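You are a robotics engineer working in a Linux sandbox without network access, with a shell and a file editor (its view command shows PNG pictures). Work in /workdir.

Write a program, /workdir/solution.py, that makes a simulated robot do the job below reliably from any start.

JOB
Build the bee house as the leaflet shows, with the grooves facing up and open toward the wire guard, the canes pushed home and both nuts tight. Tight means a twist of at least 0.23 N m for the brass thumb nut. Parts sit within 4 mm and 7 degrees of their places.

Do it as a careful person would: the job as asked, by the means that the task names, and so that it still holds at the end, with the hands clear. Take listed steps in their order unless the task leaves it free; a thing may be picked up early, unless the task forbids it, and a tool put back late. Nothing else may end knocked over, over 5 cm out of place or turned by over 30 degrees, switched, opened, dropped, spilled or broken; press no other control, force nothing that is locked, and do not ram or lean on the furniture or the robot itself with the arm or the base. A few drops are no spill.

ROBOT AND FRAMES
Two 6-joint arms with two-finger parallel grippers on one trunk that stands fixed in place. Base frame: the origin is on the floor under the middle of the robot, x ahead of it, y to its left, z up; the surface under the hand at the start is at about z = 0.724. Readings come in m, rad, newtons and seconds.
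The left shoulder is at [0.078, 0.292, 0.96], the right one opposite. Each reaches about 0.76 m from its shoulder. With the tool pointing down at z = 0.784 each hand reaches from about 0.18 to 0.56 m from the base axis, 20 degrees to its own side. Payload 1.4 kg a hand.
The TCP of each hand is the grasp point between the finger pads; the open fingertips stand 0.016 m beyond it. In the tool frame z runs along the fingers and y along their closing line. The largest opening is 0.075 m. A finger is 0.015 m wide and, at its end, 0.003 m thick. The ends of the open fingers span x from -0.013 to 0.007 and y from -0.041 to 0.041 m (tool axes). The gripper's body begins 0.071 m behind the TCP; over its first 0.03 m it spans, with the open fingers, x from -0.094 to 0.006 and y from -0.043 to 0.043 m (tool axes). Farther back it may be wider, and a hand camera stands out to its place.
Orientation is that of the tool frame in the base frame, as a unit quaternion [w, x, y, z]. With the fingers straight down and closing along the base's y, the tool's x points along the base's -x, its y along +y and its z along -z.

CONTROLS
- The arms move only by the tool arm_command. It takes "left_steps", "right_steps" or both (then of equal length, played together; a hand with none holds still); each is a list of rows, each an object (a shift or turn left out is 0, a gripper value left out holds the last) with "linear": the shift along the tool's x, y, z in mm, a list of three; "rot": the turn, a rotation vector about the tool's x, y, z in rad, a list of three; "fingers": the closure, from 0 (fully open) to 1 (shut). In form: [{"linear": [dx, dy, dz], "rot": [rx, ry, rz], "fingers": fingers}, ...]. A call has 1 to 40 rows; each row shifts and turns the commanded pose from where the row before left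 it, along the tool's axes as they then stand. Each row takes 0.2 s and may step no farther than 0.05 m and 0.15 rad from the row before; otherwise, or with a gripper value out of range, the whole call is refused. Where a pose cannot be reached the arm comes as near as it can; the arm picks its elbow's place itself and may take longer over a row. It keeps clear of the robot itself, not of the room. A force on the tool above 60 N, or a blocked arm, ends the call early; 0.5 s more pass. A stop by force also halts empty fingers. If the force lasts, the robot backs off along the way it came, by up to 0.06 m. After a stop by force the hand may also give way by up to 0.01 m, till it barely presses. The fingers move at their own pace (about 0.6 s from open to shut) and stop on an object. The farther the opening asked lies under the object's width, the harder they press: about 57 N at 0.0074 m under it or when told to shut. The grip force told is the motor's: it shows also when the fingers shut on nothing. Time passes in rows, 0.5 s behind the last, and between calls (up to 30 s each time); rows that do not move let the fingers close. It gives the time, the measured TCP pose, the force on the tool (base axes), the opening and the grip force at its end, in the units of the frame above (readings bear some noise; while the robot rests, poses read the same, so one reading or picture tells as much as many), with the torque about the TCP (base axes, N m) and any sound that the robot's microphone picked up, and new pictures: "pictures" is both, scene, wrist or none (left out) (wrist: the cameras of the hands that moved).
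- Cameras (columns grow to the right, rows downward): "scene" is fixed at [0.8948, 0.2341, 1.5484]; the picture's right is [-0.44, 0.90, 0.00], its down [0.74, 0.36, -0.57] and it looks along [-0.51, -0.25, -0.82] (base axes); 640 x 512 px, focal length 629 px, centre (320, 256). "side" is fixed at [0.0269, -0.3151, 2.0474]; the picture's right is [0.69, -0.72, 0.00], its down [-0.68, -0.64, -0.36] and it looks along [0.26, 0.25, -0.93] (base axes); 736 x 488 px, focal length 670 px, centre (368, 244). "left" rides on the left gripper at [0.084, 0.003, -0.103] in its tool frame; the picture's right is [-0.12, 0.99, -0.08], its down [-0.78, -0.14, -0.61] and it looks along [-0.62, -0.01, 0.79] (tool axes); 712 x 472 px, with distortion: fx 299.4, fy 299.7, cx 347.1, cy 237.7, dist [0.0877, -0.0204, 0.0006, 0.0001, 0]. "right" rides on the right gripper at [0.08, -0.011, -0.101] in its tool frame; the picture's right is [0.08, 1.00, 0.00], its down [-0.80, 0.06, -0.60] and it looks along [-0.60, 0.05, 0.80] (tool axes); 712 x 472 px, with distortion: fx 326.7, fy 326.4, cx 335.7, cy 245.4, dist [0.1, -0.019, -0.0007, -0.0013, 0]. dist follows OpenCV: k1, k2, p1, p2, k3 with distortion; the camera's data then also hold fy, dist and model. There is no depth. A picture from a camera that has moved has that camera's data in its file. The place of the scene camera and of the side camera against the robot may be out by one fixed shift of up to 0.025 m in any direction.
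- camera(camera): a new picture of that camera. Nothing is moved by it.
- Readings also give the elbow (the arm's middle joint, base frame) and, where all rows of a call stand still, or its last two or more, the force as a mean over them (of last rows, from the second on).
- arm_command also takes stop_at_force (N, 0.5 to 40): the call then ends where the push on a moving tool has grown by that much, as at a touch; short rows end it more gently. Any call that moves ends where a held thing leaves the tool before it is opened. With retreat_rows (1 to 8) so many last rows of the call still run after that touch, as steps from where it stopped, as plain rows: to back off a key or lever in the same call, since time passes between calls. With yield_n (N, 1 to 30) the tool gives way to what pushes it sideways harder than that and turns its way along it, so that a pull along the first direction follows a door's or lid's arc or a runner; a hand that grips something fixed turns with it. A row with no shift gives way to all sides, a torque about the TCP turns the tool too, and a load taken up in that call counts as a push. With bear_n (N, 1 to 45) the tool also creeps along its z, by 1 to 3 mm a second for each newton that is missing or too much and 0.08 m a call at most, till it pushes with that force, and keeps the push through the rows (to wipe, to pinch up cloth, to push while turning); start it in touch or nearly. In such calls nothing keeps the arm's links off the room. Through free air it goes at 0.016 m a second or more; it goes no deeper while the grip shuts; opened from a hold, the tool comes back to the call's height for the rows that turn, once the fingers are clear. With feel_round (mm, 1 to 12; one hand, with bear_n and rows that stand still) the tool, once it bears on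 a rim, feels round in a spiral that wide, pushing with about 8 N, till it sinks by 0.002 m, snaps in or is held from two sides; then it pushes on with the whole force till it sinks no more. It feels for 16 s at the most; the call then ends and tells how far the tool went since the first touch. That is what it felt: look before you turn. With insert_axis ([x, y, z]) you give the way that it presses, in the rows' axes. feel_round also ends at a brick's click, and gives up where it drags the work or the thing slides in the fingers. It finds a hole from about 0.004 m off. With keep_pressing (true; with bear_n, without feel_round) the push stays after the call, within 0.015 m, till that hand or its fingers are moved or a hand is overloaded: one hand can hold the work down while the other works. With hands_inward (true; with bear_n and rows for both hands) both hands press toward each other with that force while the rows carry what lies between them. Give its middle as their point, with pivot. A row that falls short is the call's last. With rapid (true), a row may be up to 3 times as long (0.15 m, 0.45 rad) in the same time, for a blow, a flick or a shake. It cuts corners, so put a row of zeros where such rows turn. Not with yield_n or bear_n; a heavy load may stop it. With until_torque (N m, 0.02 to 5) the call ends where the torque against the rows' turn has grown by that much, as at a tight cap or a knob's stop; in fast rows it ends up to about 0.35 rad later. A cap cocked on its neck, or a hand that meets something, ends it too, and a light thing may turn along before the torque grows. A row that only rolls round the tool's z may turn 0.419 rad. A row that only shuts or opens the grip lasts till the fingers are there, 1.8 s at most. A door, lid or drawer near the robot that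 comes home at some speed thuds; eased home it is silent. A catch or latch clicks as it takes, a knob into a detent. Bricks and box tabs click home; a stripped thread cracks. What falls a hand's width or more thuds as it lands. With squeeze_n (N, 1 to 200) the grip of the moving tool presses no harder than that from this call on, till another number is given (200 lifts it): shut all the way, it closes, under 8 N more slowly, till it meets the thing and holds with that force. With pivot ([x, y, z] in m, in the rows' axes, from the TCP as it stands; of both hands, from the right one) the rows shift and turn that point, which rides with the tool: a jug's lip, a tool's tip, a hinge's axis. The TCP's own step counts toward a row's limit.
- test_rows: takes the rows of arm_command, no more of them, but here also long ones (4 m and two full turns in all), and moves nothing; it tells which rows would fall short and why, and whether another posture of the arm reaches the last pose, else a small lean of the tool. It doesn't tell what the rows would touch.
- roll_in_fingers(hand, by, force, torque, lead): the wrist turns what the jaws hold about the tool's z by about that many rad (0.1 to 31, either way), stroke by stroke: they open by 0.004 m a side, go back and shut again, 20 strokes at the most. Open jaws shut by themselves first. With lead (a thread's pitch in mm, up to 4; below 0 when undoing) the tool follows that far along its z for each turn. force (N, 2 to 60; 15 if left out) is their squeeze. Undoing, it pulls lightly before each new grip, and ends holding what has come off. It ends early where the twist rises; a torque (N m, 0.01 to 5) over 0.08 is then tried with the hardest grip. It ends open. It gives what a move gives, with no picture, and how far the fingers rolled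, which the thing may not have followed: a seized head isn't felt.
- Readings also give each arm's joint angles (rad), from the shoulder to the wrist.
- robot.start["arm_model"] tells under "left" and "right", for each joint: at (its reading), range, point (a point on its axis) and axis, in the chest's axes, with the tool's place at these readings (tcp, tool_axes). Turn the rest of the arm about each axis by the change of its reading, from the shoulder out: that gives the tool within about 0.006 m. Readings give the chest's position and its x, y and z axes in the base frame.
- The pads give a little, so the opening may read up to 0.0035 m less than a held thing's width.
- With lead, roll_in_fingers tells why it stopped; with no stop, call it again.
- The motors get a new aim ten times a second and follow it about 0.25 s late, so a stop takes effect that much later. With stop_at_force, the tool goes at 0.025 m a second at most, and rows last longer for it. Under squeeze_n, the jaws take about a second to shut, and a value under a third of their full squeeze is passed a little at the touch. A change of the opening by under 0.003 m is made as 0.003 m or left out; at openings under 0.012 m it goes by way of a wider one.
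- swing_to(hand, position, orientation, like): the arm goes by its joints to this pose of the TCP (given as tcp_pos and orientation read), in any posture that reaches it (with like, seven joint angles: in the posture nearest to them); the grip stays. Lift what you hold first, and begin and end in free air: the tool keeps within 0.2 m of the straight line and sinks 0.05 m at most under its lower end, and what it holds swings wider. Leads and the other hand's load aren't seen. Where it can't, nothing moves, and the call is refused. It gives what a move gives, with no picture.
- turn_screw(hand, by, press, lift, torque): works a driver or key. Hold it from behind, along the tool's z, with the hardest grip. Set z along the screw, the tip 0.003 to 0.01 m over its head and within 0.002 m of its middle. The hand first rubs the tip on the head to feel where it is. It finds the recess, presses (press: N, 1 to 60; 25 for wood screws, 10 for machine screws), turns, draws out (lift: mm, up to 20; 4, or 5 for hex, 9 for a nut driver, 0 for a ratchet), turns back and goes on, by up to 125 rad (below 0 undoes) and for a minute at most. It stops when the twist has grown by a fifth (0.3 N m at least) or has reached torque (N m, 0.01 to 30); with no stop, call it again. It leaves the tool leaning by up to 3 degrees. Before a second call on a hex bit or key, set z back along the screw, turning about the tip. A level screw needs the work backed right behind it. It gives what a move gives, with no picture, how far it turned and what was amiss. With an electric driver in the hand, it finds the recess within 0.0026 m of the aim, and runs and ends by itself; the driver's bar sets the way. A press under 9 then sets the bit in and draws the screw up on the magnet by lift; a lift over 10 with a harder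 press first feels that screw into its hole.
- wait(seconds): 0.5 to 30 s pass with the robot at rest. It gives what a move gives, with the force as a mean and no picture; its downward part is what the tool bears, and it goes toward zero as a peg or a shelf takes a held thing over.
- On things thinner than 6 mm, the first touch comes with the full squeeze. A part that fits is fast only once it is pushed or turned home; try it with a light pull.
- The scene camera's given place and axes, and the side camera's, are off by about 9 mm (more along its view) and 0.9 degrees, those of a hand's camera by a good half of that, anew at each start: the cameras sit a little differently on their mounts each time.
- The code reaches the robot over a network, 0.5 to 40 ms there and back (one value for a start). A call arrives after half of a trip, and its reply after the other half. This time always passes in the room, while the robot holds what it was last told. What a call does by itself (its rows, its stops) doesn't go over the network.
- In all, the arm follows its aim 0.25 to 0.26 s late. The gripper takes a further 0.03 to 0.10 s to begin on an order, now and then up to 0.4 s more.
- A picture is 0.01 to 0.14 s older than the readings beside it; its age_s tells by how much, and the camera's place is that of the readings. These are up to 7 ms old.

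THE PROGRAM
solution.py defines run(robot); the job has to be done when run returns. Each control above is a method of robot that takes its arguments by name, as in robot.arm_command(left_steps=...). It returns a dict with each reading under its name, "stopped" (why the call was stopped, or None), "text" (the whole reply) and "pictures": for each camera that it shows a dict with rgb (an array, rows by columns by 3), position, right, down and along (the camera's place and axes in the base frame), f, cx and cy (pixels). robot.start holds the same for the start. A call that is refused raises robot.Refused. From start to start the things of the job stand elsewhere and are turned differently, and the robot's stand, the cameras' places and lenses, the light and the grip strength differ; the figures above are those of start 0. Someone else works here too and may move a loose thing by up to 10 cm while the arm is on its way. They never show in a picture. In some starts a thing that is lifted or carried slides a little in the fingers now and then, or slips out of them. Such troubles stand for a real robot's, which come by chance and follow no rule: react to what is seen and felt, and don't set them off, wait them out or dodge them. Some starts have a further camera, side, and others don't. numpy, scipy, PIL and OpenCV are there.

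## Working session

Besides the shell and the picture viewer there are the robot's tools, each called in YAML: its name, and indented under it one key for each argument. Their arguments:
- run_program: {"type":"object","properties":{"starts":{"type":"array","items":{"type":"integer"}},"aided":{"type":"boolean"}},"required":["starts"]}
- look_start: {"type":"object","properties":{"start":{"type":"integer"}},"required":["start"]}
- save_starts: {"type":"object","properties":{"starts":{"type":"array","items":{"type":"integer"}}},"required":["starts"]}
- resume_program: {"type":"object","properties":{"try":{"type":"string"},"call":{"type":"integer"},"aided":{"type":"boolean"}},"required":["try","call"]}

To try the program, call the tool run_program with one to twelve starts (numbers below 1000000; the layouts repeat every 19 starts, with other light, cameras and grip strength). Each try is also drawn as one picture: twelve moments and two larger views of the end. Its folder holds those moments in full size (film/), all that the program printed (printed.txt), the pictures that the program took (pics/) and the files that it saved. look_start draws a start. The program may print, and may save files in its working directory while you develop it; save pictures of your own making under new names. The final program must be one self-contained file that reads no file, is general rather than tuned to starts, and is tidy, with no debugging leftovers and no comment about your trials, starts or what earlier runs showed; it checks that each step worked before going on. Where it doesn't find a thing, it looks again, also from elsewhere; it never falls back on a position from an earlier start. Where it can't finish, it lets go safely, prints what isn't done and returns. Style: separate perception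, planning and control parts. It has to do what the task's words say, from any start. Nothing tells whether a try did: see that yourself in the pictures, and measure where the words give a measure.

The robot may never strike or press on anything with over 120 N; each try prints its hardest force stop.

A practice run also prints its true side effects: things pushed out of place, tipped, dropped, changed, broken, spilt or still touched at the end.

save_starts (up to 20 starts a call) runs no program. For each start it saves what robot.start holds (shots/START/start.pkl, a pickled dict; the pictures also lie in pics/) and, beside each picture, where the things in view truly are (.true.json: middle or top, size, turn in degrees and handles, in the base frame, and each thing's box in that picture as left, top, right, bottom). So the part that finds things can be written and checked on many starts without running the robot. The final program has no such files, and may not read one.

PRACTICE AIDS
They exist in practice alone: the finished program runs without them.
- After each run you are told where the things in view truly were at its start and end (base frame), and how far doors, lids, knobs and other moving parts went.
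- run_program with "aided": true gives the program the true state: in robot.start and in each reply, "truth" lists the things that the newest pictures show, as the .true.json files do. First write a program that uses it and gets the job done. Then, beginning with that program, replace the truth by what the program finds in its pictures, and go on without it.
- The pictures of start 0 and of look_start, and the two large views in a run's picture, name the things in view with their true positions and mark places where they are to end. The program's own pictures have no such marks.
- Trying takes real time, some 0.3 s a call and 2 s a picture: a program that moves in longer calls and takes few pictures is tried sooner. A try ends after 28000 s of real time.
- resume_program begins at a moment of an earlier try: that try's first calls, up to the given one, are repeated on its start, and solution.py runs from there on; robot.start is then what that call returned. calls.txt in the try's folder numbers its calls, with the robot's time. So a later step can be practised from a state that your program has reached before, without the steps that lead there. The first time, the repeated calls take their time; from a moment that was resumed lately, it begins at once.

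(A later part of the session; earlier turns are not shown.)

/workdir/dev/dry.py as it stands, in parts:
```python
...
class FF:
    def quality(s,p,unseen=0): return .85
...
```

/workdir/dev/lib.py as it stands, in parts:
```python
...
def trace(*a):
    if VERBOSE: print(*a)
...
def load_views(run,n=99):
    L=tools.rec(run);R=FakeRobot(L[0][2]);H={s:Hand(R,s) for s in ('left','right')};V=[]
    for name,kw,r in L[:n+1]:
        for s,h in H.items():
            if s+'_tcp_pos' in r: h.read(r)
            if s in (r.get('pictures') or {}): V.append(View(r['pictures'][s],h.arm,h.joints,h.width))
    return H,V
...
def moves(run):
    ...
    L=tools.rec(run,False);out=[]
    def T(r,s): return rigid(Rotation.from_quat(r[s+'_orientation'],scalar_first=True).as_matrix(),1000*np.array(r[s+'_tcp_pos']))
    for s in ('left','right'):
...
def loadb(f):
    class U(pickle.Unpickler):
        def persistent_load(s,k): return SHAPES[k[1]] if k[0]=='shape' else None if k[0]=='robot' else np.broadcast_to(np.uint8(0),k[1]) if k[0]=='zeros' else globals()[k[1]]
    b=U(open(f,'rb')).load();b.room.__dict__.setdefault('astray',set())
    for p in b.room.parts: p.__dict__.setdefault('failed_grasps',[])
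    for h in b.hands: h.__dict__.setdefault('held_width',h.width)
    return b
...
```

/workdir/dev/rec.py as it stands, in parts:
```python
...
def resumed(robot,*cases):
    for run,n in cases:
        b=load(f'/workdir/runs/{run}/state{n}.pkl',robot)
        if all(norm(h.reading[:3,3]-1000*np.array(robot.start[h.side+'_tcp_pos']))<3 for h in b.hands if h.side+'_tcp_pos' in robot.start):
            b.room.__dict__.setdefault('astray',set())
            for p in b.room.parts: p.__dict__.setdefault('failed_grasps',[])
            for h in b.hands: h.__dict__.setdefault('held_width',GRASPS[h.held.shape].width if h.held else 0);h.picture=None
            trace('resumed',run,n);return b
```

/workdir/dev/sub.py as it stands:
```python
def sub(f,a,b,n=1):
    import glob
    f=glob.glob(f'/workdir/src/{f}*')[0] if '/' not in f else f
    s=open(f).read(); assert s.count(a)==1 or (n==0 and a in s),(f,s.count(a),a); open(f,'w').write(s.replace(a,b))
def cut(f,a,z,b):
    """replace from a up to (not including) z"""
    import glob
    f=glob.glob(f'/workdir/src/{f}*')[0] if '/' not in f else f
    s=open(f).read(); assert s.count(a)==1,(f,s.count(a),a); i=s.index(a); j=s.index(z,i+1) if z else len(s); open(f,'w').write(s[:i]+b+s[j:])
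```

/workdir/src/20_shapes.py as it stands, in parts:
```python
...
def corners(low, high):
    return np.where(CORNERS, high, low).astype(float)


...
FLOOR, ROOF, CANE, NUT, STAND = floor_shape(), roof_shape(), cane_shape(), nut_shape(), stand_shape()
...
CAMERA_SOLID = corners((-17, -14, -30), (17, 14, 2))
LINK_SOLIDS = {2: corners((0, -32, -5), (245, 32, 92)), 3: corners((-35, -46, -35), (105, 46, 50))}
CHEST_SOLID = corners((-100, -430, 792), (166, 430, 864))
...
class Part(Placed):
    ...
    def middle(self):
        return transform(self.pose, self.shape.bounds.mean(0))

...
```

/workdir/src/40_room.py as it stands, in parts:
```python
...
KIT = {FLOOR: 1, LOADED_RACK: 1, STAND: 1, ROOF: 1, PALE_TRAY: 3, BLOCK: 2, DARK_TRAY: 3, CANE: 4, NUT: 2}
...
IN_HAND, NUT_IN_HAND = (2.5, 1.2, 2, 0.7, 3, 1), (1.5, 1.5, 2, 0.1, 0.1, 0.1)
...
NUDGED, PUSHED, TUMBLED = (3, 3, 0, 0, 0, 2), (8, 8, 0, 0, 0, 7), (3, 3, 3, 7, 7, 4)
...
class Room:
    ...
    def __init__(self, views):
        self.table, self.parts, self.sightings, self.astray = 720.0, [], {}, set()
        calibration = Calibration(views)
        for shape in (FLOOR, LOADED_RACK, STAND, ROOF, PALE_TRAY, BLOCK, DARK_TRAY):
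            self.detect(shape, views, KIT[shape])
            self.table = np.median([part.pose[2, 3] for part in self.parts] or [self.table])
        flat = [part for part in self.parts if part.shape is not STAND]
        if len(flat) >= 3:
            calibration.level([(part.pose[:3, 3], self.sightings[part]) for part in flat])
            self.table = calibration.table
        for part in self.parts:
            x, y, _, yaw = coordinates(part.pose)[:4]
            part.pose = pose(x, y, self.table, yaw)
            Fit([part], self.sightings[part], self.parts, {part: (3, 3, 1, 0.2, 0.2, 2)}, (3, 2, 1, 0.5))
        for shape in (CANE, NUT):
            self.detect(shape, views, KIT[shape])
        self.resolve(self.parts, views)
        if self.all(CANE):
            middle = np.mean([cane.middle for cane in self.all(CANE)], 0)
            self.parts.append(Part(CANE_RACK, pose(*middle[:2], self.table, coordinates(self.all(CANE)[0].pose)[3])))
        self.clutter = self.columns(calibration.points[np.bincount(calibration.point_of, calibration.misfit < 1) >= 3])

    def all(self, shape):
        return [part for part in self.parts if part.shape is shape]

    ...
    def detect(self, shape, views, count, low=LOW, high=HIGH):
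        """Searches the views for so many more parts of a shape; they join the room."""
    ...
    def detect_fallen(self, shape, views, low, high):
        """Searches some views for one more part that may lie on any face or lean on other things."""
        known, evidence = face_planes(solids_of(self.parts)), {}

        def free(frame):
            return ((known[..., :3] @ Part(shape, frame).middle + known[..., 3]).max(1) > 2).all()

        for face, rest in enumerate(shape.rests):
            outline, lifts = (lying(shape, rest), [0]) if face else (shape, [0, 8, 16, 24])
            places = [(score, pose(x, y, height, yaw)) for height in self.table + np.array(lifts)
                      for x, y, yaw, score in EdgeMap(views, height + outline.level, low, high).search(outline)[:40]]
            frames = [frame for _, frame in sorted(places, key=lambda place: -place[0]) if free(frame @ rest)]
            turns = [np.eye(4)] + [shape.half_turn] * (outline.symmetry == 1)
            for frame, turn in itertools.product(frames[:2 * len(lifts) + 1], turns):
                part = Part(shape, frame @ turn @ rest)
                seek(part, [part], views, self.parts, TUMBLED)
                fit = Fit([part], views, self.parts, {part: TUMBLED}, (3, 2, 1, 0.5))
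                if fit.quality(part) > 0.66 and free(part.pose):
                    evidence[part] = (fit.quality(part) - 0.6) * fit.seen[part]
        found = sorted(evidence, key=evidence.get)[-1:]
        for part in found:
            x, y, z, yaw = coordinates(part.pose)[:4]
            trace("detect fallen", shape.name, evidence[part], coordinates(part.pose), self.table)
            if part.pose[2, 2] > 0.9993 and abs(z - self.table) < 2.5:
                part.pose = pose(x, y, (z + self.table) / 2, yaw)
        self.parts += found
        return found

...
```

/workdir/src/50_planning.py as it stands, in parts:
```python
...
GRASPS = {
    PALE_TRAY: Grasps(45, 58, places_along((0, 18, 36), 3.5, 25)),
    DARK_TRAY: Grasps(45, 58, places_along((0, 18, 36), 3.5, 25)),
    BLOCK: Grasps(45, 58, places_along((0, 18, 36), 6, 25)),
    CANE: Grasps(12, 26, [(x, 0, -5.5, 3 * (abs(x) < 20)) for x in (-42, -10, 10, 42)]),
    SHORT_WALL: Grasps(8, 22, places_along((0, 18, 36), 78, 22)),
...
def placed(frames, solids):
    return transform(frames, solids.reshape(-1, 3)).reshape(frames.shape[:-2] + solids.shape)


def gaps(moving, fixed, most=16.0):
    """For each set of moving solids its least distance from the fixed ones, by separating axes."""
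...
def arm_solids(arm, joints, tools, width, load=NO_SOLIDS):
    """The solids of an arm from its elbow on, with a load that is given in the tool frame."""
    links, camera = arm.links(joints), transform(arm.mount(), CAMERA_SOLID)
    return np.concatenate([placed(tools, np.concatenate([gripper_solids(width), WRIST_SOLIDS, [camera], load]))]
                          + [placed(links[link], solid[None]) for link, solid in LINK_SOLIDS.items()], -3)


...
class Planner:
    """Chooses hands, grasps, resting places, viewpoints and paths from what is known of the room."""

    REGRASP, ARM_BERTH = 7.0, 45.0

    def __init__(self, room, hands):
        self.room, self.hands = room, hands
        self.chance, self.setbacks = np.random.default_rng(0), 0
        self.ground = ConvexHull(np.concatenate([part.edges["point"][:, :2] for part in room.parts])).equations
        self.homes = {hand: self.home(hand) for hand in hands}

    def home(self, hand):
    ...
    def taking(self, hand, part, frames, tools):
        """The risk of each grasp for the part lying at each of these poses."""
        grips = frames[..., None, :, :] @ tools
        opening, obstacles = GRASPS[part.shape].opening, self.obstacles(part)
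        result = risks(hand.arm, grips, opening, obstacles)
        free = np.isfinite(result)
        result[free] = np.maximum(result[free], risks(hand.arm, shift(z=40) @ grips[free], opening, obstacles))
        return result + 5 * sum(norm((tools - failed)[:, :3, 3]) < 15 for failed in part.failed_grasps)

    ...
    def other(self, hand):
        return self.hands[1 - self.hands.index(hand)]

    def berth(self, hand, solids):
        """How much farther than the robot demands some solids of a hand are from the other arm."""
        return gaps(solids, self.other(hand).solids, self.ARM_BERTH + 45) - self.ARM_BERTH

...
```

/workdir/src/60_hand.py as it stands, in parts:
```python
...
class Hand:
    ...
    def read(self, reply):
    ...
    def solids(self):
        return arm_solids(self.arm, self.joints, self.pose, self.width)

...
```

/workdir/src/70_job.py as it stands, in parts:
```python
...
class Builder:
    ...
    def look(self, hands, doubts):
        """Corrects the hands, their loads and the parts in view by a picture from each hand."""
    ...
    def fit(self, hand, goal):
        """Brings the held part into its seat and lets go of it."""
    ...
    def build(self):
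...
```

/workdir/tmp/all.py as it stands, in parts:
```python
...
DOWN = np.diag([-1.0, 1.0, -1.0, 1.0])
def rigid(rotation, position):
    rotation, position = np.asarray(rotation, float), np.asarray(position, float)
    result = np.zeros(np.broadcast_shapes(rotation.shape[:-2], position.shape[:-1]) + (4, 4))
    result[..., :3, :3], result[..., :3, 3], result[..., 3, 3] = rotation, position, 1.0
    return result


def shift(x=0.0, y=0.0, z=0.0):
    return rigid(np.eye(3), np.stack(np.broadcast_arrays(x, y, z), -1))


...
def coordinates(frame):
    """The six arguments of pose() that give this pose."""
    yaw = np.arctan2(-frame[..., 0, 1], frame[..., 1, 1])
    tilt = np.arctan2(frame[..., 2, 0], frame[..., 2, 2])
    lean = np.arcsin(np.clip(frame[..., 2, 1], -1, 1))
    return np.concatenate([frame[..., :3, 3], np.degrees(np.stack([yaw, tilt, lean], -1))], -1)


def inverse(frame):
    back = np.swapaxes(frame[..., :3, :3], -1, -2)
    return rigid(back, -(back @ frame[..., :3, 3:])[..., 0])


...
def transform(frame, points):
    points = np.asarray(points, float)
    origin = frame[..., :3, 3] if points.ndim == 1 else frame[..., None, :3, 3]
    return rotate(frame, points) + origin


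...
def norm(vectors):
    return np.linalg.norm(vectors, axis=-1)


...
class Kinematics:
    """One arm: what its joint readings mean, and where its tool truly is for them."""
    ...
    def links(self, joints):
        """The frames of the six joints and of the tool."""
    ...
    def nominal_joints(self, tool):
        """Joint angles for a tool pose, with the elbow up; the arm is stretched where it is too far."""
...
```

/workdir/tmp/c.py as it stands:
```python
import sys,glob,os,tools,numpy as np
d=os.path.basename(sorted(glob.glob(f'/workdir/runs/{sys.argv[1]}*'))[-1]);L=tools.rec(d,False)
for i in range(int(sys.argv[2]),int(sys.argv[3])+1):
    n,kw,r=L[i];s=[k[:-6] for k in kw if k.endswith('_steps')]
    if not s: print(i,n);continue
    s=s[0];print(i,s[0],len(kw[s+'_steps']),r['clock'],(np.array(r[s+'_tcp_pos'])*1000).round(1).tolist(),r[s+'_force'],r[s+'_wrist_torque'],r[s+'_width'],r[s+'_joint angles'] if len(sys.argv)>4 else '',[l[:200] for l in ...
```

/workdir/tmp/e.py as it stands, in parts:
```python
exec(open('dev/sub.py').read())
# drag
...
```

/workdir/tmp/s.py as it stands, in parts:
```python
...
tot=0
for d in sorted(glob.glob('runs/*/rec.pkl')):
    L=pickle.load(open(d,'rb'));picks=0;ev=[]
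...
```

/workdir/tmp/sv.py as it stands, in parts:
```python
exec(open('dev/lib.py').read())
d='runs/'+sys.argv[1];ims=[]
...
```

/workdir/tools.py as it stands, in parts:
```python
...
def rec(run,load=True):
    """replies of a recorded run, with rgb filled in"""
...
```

View /workdir/tmp/a.png

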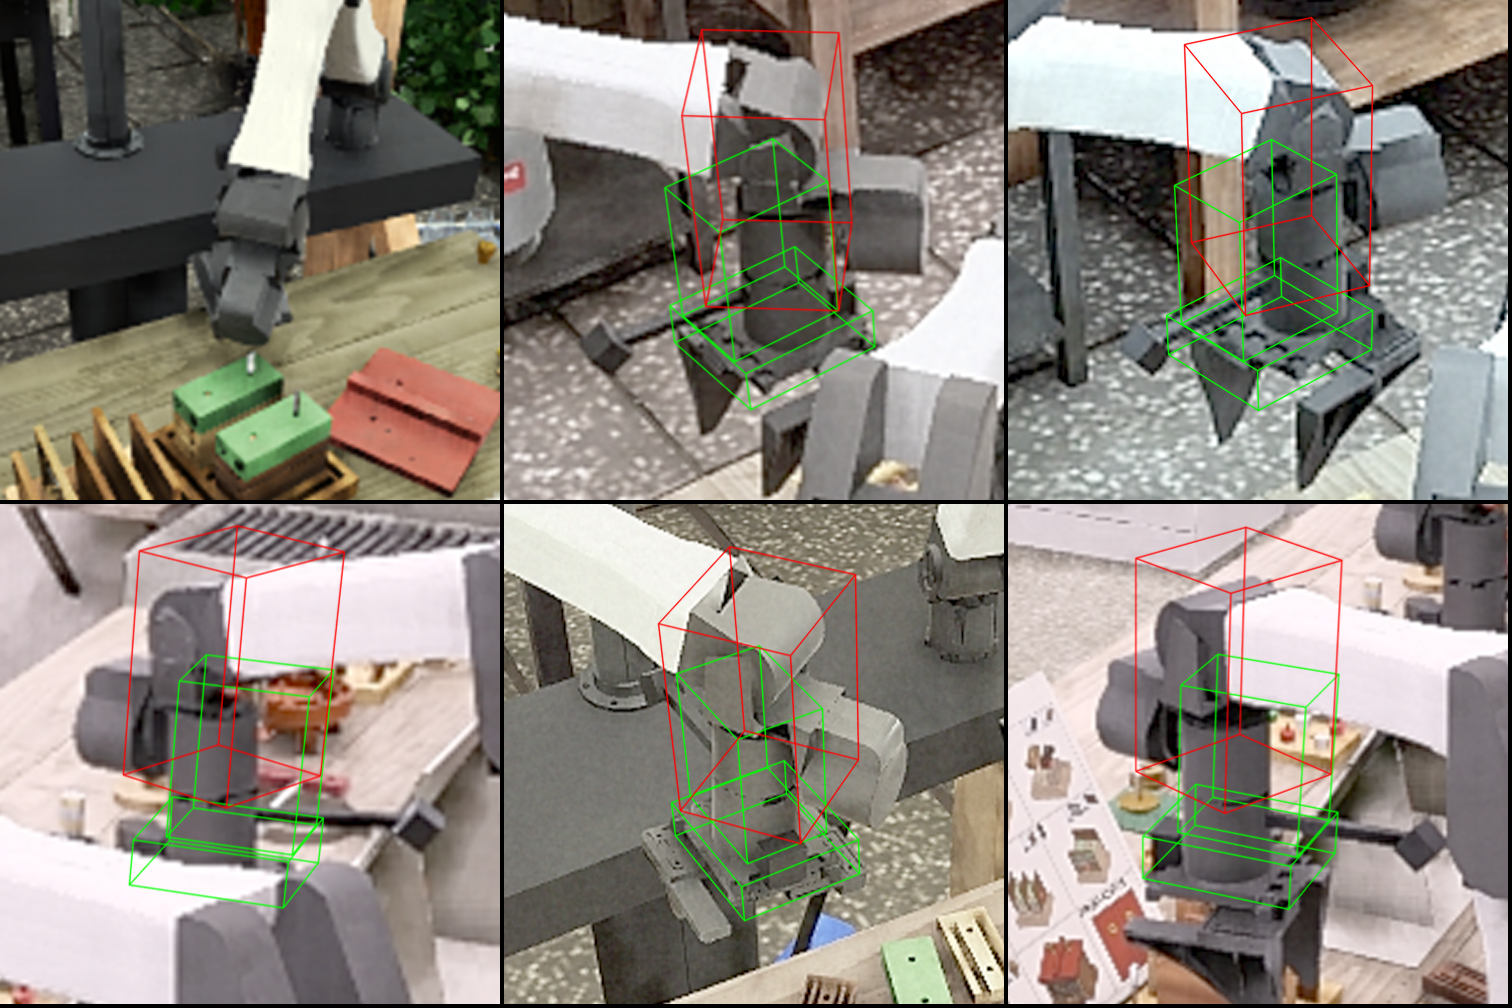

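```bash
cd /workdir && cat > tmp/ed.py <<'EOF'
exec(open('dev/sub.py').read())
sub('20','''LINK_SOLIDS = {2: corners((0, -32, -5), (245, 32, 92)), 3: corners((-35, -46, -35), (105, 46, 50))}''','''LINK_SOLIDS = {2: np.array([corners((0, -32, -5), (245, 32, 92))]),
               3: np.array([corners((-35, -46, -35), (105, 46, 40)), corners((32, -32, 35), (109, 32, 92))])}''')
sub('50','[placed(links[link], solid[None]) for link, solid in LINK_SOLIDS.items()]','[placed(links[link], solids) for link, solids in LINK_SOLIDS.items()]')
sub('50','sum(norm((tools - failed)[:, :3, 3]) < 15 for failed','sum(norm(transform(tools - failed, (-20, 0, -30))) < 15 for failed')
sub('40','''            self.detect(shape, views, KIT[shape])
            self.table = np.median''','''            right_end = min([self.HIGH[1]] + [part.middle[1] for part in self.parts if shape is STAND])
            self.detect(shape, views, KIT[shape], high=(self.HIGH[0], right_end))
            self.table = np.median''')
sub('40','''if fit.quality(part) > 0.66 and free(part.pose):''','''if fit.quality(part) > 0.66 and free(part.pose) and part.solids[..., 2].min() > self.table - 3.5:''')
EOF
python3 tmp/ed.py; cat > tmp/n1.py <<'EOF'
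exec(open('dev/lib.py').read())
import collections,re
C=collections.Counter()
for d in sorted(glob.glob('runs/0[345]*')):
    if not os.path.exists(d+'/rec.pkl'): continue
    L=tools.rec(os.path.basename(d),False)
    for i,(n,kw,r) in enumerate(L):
        for l in r.get('text','').split('\n'):
            if l.startswith(('left_','left joint','right joint','right_','chest','clock')): continue
            C[re.sub(r'[-\d.]+','#',l)[:110].replace('left','S').replace('right','S')]+=1
            if 'other arm' in l or 'itself' in l:
                S=[]
                for s in ('left','right'):
                    q=[x for _,_,x in L[:i+1] if s+'_tcp_pos' in x][-1];a=Kinematics(s);a.bracket=shift(82,0,-102);T=rigid(Rotation.from_quat(q[s+'_orientation'],scalar_first=True).as_matrix(),1000*np.array(q[s+'_tcp_pos']));S.append(arm_solids(a,a.nominal_joints(T),T,q[s+'_width']*1000))
                g=np.array([gaps(S[0][:,None],x[None],99.) for x in S[1]]);print(d[5:],i,g.min().round(),np.unravel_index(g.argmin(),g.shape)[0],np.unravel_index(g.argmin(),g.shape)[1],end='; ')
print()
for k,v in C.most_common(14): print(v,k)
EOF
./py tmp/n1.py | cut -c1-1500
```

```text
042_start1 173 52.0 12 14; 044_start4 218 9.0 9 14; 044_start5 45 -3.0 4 14; 044_start5 46 -3.0 4 14; 044_start5 48 -7.0 4 14; 044_start5 51 3.0 4 14; 044_start5 57 10.0 4 13; 
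137 taken
49 S hand out of reach, approached as far as the arm can: row # (row #: joint # at its end (# is at the shoul
37 stops so far: #, the hardest at # N
34 the S forearm leant on something, up to # N
30 stopped in row # (S hand): the torque grew by the amount asked; the commanded pose is now the measured one
11 S hand out of reach, approached as far as the arm can: row # (row #: joint # at its end (# is at the should
6 S hand out of reach, approached as far as the arm can: row # (row #: the arm would meet the other arm; shor
5 stopped in row # (S hand): the held thing S the tool; the commanded pose is now the measured one
5 heard: thud
4 fingers rolled: #
4 strokes: #
2 stopped: the arm has no room for the strokes
2 stopped in row # (S hand): the force on the tool passed its limit at # N (the readings are from after the s
1 stopped: the grip shut on nothing
```

```bash
cd /workdir && ./tr 050_start61 | grep -v -E "worth|trim" | awk '$1>=270 && $1<=307' | cut -c1-150 | grep -v look; ./tr 050_start67 | grep -v -E "worth|trim" | awk '$1>=157 && $1<=203' | cut -c1-150 | grep -v look
```

```text
270    placed 0.77 [-0.49 -1.0 0.14 0.07 -0.08 0.09]
270 PLAN nut left 1.00 [412.5 169.4 0.04] [0.00 40.0 0.00]
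272    at grip [0.10 1.3 -1.3]
273    width 21.20
277    hover [2.6 2.0 -1.7 -0.18 -0.26 0.48] grasp [0.77 -1.7 29.5 70.3 -0.18 0.23]
279    before [-0.01 0.22 -0.34 0.21 -0.02 0.26]
281    fed 0 5.66 [-0.39 0.47 0.00] [2.0 -0.90 5.3]
284    before [0.66 -0.69 2.7 -0.10 0.26 -0.11]
286    fed 1 5.93 [-0.08 -0.94 0.00] [0.60 -0.40 5.0]
289    fed 2 6.06 [0.31 -0.26 0.00] [0.20 -0.50 1.9]
292    fed 3 5.99 [1.4 -0.56 0.00] [0.40 -0.10 2.6]
295    before [-0.12 1.1 -1.5 -0.17 0.20 0.16]
297    fed 4 6.52 [-1.5 -1.3 0.00] [-0.40 0.80 -0.80]
300    fed 5 6.57 [2.4 -0.56 0.00] [1.4 -1.3 4.6]
303    fed 6 3.04 [0.57 2.1 0.00] [1.6 -1.8 0.10]
304    release -0.50 -0.63 [-0.17 1.2 0.00] [0.10 -0.10 2.3]
307    placed 0.79 [0.37 0.60 -0.77 -0.01 -0.21 -0.41]
307 PLAN nut left 21.16 [761.3 228.5 -0.02] [-7.0 -20.0 56.0]
157    floor [411.0 -36.1 720.6 1.8 -0.10 0.02]
157 PLAN cane left 0.94 [387.1 347.5 6.8] [-43.6 -0.00 10.0]
159    at grip [2.4 -0.26 1.5]
160    width 10.30
163    hover [0.74 1.8 -3.8 2.4 -0.94 0.65] grasp [-44.5 0.22 9.5 -1.6 10.4 0.05]
165    fed 0 13.55 [0.00 0.38 -4.2] [-3.5 0.90 0.30]
167    before [3.5 1.6 0.30 0.50 1.4 -0.08]
169    fed 1 12.32 [0.00 0.27 -2.9] [-2.6 1.6 -0.20]
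171    before [2.0 2.1 0.07 0.28 -0.16 0.05]
173    fed 2 12.24 [0.00 0.03 -1.9] [-1.6 0.20 0.90]
175    before [3.2 1.4 0.32 0.52 0.87 0.14]
177    fed 3 11.89 [0.00 0.97 -1.8] [-2.1 0.70 -0.80]
180    before [2.1 1.1 0.11 -0.18 -0.95 0.09]
183    fed 4 12.78 [0.00 -2.1 -4.2] [-2.0 0.60 -0.20]
186    before [1.7 0.93 -3.2 -0.60 -4.1 -0.14]
189    fed 5 13.61 [0.00 0.16 -8.8] [-1.5 0.70 0.50]
192    before [2.9 1.5 -0.41 0.39 -0.45 0.42]
195    fed 6 1.06 [0.00 -0.64 -0.37] [-0.60 0.80 1.0]
196    release 40 40.34 [0.00 0.13 -0.80] [-0.90 1.1 0.80]
199    placed 0.78 [-39.7 -0.37 -0.23 0.02 -0.15 -0.00]
202    pushed [-0.48 0.70 -2.8] [-1.5 -1.2 0.00]
203    placed 0.58 [0.63 -0.17 -0.07 0.09 -0.22 0.00]
203 PLAN cane left 0.92 [383.3 377.3 6.8] [-43.6 -0.00 10.0]
```

```bash
cd /workdir && sed -i 's/REGRASP, ARM_BERTH = 7.0, 45.0/REGRASP, ARM_BERTH = 7.0, 28.0/' src/50_planning.py; cat ov | head -20; ./ov 050_start67 1 o0169_l:450:250:950:650 o0171_l:450:250:950:650 o0177_l:450:250:950:650 o0192_l:450:250:950:650 o0195_l:450:250:950:650; ./tr 050_start67 | awk '$1>=163 && $1<=177' | grep -E "look|trim" | cut -c1-140
```

```text
#!/bin/bash
# ov RUN scale name...   (o0013_l, k0013_left ...)
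cd /workdir; rm -f tmp/a.png; python3 - "$@" <<'P'
import sys,glob,cv2,numpy as np,tools
d=sorted(glob.glob(f'runs/{sys.argv[1]}*'))[-1];ims=[]
for n in sys.argv[3:]:
    n,*crop=n.split(':');im=cv2.imread(f'{d}/{n}.jpg')
    if n[0]=='k': im=cv2.resize(im[::-1,::-1] if 'scene' not in n else im,None,fx=2,fy=2,interpolation=cv2.INTER_CUBIC)
    if crop: x0,y0,x1,y1=map(int,crop);im=im[y0:y1,x0:x1]
    ims.append(im)
sc=float(sys.argv[2]);tools.montage(ims,min(len(ims),max(1,int(1900/(ims[0].shape[1]*sc)))),'tmp/a.png',sc)
P
163     trim l [0.07 -0.02 -1.6] [-0.43 -0.13 -0.23]
163     look l [1.4 0.59 -1.3] *cane:0.53/44 *flor:0.85/151 roof:0.82/330 shll:0.87/122 loll:0.72/104
164     trim l [0.52 0.89 -0.42] [-0.03 0.17 -0.13]
165     look l [-1.1 -0.88 -1.1] *cane:0.57/42 *flor:0.88/177 roof:0.84/350 shll:0.84/105 loll:0.73/97
167     look l [1.1 0.61 -1.6] *cane:0.56/43 *flor:0.87/194 roof:0.82/352 loll:0.76/127 shll:0.87/111
168     trim l [0.07 0.70 -0.98] [0.02 0.15 -0.20]
169     look l [-0.99 -0.89 -1.0] *cane:0.54/39 *flor:0.86/183 roof:0.83/352 shll:0.85/106 loll:0.74/104
171     look l [1.2 0.80 -1.4] *cane:0.51/41 *flor:0.87/181 roof:0.84/347 loll:0.74/127 shll:0.84/111
172     trim l [-0.64 -0.01 -0.25] [-0.14 0.19 0.31]
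173     look l [-0.98 -0.86 -0.88] *cane:0.54/39 *flor:0.86/181 roof:0.84/354 shll:0.85/102 loll:0.75/102
175     look l [0.89 0.73 -1.4] *cane:0.53/40 *flor:0.88/189 roof:0.84/351 loll:0.78/127 shll:0.86/112
176     trim l [1.1 -0.11 0.17] [0.16 -0.02 -0.19]
177     look l [-1.2 -0.69 -0.93] *cane:0.54/38 *flor:0.87/179 roof:0.83/359 shll:0.84/98 loll:0.73/98
```

View /workdir/tmp/a.png

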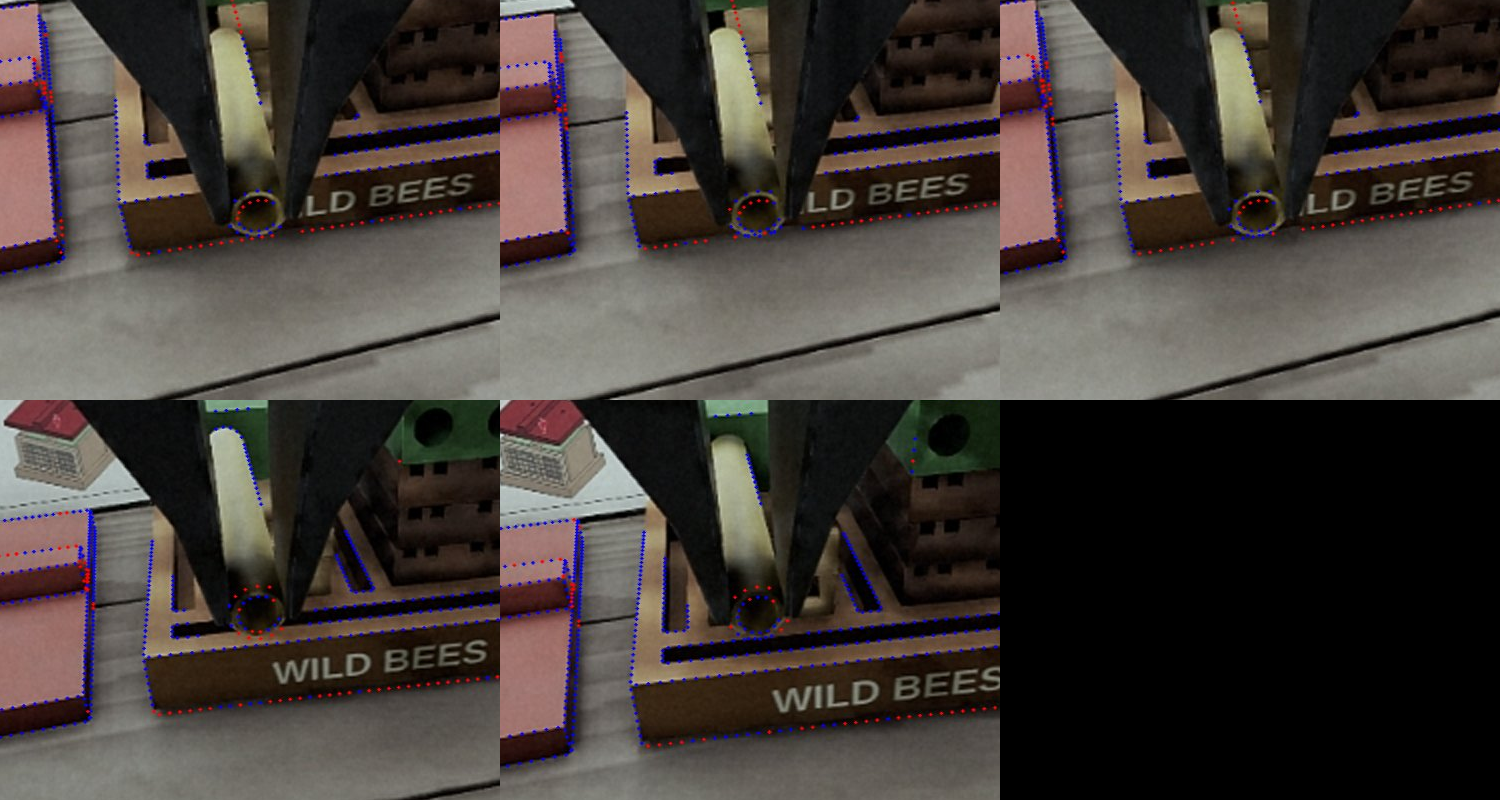

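```bash
cd /workdir && cat > dev/replay.py <<'EOF'
exec(open('dev/lib.py').read())
class Done(Exception): pass
class Replay:
    class Refused(Exception): pass
    def __init__(s,L,n,end): s.L,s.n,s.end=L,n,end
    def nxt(s,**kw):
        if s.n>=s.end: raise Done
        s.n+=1;r=dict(s.L[s.n][2]);r['pictures']={k:dict(p,rgb=cv2.imread(p['file'])[...,::-1].copy()) for k,p in r['pictures'].items()};return r
    arm_command=camera=nxt
def save(b): pass
LOOKS=[]
def trace_look(b,hands,d,fit): LOOKS.append(fit)
_LL={}
def states(run): return sorted(int(p.split('state')[1][:-4]) for p in glob.glob(f'runs/{run}/state*.pkl'))
def replay(run,end,n=None):
    n=n or max(s for s in states(run) if s<end)
    if run not in _LL: _LL[run]=tools.rec(run,False)
    b=loadb(f'runs/{run}/state{n}.pkl');b.robot=Replay(_LL[run],n,end)
    for h in b.hands: h.robot=b.robot
    try: b.build()
    except Done: pass
    return b
def lines(run,key): return [l for l in open(f'runs/{run}/trace.txt').read().split('\n') if key in l]
EOF
cat > tmp/n1.py <<'EOF'
exec(open('dev/replay.py').read())
import re
for run in ('046_start13','046_start10','046_start6','050_start61','050_start67','044_start4','043_start0','043_start3'):
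  L=tools.rec(run,False);H=[int(l.split()[0]) for l in lines(run,'hover')]
  for l in lines(run,'PLAN cane l')+lines(run,'PLAN cane r'):
    n=int(l.split()[0]);m=[h for h in H if n<h<n+9]
    if not m: continue
    m=m[0];g=[float(x) for x in re.findall(r'\[(.*?)\]',l)[1].split()];G=GRASPS[CANE];C=coordinates(G.tools@DOWN)[:,[0,3,4]];C[:,1]=abs(C[:,1]);g[1]=abs(g[1]);grasp=G.tools[norm(C-g).argmin()];out=[]
    for sig in (3,5,8):
        b=loadb(f'runs/{run}/state{max(s for s in states(run) if s<=n)}.pkl');h=b.hands['right' in l];R=Replay(L,m-1,m);h.read(R.nxt());o=b.planner.other(h);o.read([r for _,_,r in L[:m+1] if o.side+'_tcp_pos' in r][-1])
        xy=[float(x) for x in re.findall(r'\[(.*?)\]',l)[0].split()][:2];p=min(b.room.all(CANE),key=lambda p:norm(p.middle[:2]-xy));p.parent=h;p.local=inverse(grasp);h.held=p;IN_HAND=(2.5,1.2,2,.7,sig,1)
        fit=b.look([h],{b.floor:NUDGED});d=coordinates(grasp@p.local);out.append(f'{fit.quality(p):.2f} x{d[0]:.1f} z{d[2]:.1f} p{d[4]:.1f}')
    print(run,m,*out,sep=' | ')
EOF
./py tmp/n1.py
```

```text
046_start13 | 135 | 0.68 x1.5 z0.9 p0.3 | 0.67 x1.5 z0.9 p0.4 | 0.67 x1.5 z1.0 p0.4
046_start13 | 148 | 0.65 x0.6 z1.1 p-0.4 | 0.65 x0.6 z1.0 p-0.4 | 0.65 x0.5 z1.0 p-0.5
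046_start13 | 161 | 0.69 x1.3 z0.8 p0.3 | 0.69 x1.4 z0.8 p0.3 | 0.69 x1.4 z0.8 p0.4
046_start13 | 176 | 0.77 x1.6 z1.2 p0.2 | 0.77 x1.7 z1.2 p0.3 | 0.77 x1.7 z1.2 p0.3
046_start10 | 236 | 0.60 x2.2 z1.7 p-1.5 | 0.58 x2.0 z1.5 p-2.0 | 0.58 x1.9 z1.3 p-2.2
046_start10 | 251 | 0.69 x0.6 z1.3 p-0.2 | 0.69 x0.6 z1.3 p-0.3 | 0.69 x0.6 z1.3 p-0.3
046_start10 | 266 | 0.63 x1.9 z1.9 p-0.3 | 0.62 x1.9 z1.9 p-0.3 | 0.64 x1.9 z1.9 p-0.3
046_start10 | 281 | 0.64 x1.6 z2.1 p0.5 | 0.67 x1.6 z2.2 p0.6 | 0.66 x1.6 z2.3 p0.6
046_start6 | 171 | 0.67 x2.3 z1.3 p-0.8 | 0.67 x2.2 z1.2 p-1.2 | 0.67 x2.1 z1.1 p-1.3
046_start6 | 184 | 0.68 x1.6 z1.8 p-0.9 | 0.69 x1.5 z1.7 p-1.1 | 0.68 x1.4 z1.7 p-1.2
046_start6 | 197 | 0.65 x0.1 z0.4 p-0.2 | 0.65 x0.1 z0.4 p-0.3 | 0.65 x0.1 z0.4 p-0.3
050_start61 | 139 | 0.45 x-0.6 z0.8 p-1.7 | 0.48 x-0.3 z0.3 p-2.4 | 0.13 x-0.4 z1.4 p15.4
050_start61 | 154 | 0.71 x-0.8 z-0.1 p-0.3 | 0.71 x-0.8 z-0.1 p-0.3 | 0.72 x-0.7 z-0.0 p-0.3
050_start61 | 169 | 0.56 x-0.4 z0.6 p-0.3 | 0.55 x-0.6 z0.6 p-0.4 | 0.54 x-0.6 z0.5 p-0.4
050_start61 | 184 | 0.39 x-2.6 z2.8 p3.2 | 0.33 x-1.3 z1.6 p6.2 | 0.35 x-1.2 z1.6 p8.1
050_start67 | 163 | 0.55 x0.3 z-0.5 p-3.0 | 0.53 x0.2 z-0.2 p-4.0 | 0.55 x0.2 z-0.2 p-4.1
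050_start67 | 209 | 0.70 x0.7 z0.6 p0.1 | 0.71 x0.7 z0.6 p0.1 | 0.71 x0.7 z0.7 p0.1
050_start67 | 224 | 0.63 x2.2 z2.7 p1.2 | 0.63 x2.3 z2.7 p1.2 | 0.63 x2.3 z2.7 p1.2
050_start67 | 239 | 0.62 x0.7 z1.1 p0.0 | 0.62 x0.7 z1.1 p0.0 | 0.62 x0.6 z1.1 p0.0
044_start4 | 196 | 0.73 x-1.5 z0.5 p-0.7 | 0.74 x-1.4 z0.5 p-0.6 | 0.72 x-1.5 z0.4 p-0.7
043_start3 | 175 | 0.51 x1.0 z1.6 p0.5 | 0.51 x0.6 z1.8 p0.4 | 0.50 x0.7 z1.7 p0.5
043_start3 | 188 | 0.52 x1.0 z1.4 p0.4 | 0.52 x1.1 z1.4 p0.4 | 0.52 x1.1 z1.4 p0.4
043_start3 | 203 | 0.61 x1.3 z1.8 p0.5 | 0.62 x1.3 z1.8 p0.5 | 0.61 x1.3 z1.8 p0.5
043_start3 | 218 | 0.69 x0.5 z0.6 p0.2 | 0.69 x0.5 z0.6 p0.2 | 0.69 x0.5 z0.6 p0.2
```

```bash
cd /workdir && for r in 050_start67 050_start61; do ./tr $r | grep -E "hover" | sed 's/grasp.*//; s/ *hover//' | tr '\n' ' '; echo; done; ./ov 050_start67 0.7 o0158_l:400:100:1100:800 o0163_l:400:100:1100:800 o0180_r o0186_r; ./py tmp/c.py 050_start67 158 163 | cut -c1-200
```

```text
13 [-3.3 1.1 -1.7 0.59 0.39 -0.05]  25 [0.17 -0.06 0.09 0.34 0.48 0.04]  46 [2.4 0.46 -0.47 0.18 -0.23 0.03]  67 [-0.02 1.6 -0.28 0.24 0.44 0.27]  88 [4.6 -2.3 -0.58 0.13 0.34 0.23]  109 [2.8 1.5 -1.8 0.06 0.10 -0.18]  121 [2.1 0.17 -4.0 -0.35 0.28 -0.08]  143 [3.0 2.4 2.0 0.00 0.29 0.16]  163 [0.74 1.8 -3.8 2.4 -0.94 0.65]  209 [1.2 -1.6 -1.4 -0.16 0.08 0.14]  224 [-0.40 -1.3 0.14 -0.03 0.97 0.10]  239 [-1.3 -1.9 -0.41 0.83 0.06 0.08]  261 [1.1 1.4 0.97 0.30 0.67 0.02]  272 [-0.14 0.98 -0.36 0.63 -0.25 -0.45]  283 [-1.6 -1.1 1.1 0.36 0.55 0.12]  294 [1.5 -1.5 -1.6 0.24 -0.11 -0.12]  305 [-0.99 -0.20 0.53 -0.17 0.46 0.50]  318 [7.0 -7.4 -1.0 0.67 1.7 -1.2]  332 [-0.63 -1.6 -4.9 0.40 -0.38 0.47]  355 [-0.63 -0.54 0.46 -0.22 -0.33 -0.35]  
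13 [-1.5 -0.73 0.58 0.53 -0.01 0.02]  25 [-2.4 -2.8 0.13 -0.49 -0.07 0.12]  37 [0.72 -0.35 -0.69 0.19 -0.03 0.29]  53 [-1.5 -0.31 -1.3 0.47 -0.28 0.31]  66 [-1.4 0.96 -0.59 -0.52 0.41 -0.08]  86 [-0.60 -0.98 0.61 0.17 -0.26 0.29]  98 [0.15 -0.51 1.8 0.12 -0.15 0.17]  110 [-1.9 3.1 0.95 0.11 -0.13 0.17]  139 [-1.6 -0.94 -0.88 0.08 -1.9 0.29]  154 [0.60 4.8 0.95 -1.0 -0.20 0.18]  169 [0.59 -0.07 1.1 -0.54 -0.27 -0.08]  184 [4.2 1.1 2.3 -0.16 -4.9 -0.07]  206 [0.64 -1.7 1.4 0.01 0.06 -0.05]  217 [0.08 4.9 -0.35 0.29 -0.07 -0.41]  228 [0.34 2.2 0.80 0.31 0.03 0.23]  239 [2.0 -0.35 -0.85 0.12 0.25 0.14]  250 [-1.3 -0.87 -0.35 0.07 -0.31 -0.03]  262 [1.6 -2.6 4.4 -0.27 0.74 0.22]  277 [2.6 2.0 -1.7 -0.18 -0.26 0.48]  322 [1.1 0.74 -1.2 -0.11 -0.13 -0.24]  
158 l 11 426.6 [352.4, 340.6, 786.4] [-0.2, 1.1, 1.0] [-0.02, 0.0, -0.04] 0.0265  []
159 l 6 428.6 [352.3, 339.0, 743.4] [0.0, 0.0, 0.8] [-0.02, 0.01, -0.02] 0.0265  []
160 l 1 429.5 [352.6, 339.2, 743.4] [-0.5, -0.2, 0.5] [-0.01, 0.0, 0.02] 0.0103  []
161 l 5 431.1 [353.2, 339.0, 776.9] [1.1, 0.1, -0.4] [-0.01, -0.01, 0.01] 0.0103  []
162 r 16 435.4 [176.8, -338.8, 988.3] [-0.1, -0.5, 0.1] [-0.01, -0.01, 0.0] 0.0534  []
163 l 15 439.1 [252.8, -8.6, 819.3] [-0.4, 1.1, 0.3] [0.0, -0.02, 0.0] 0.0103  []
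```

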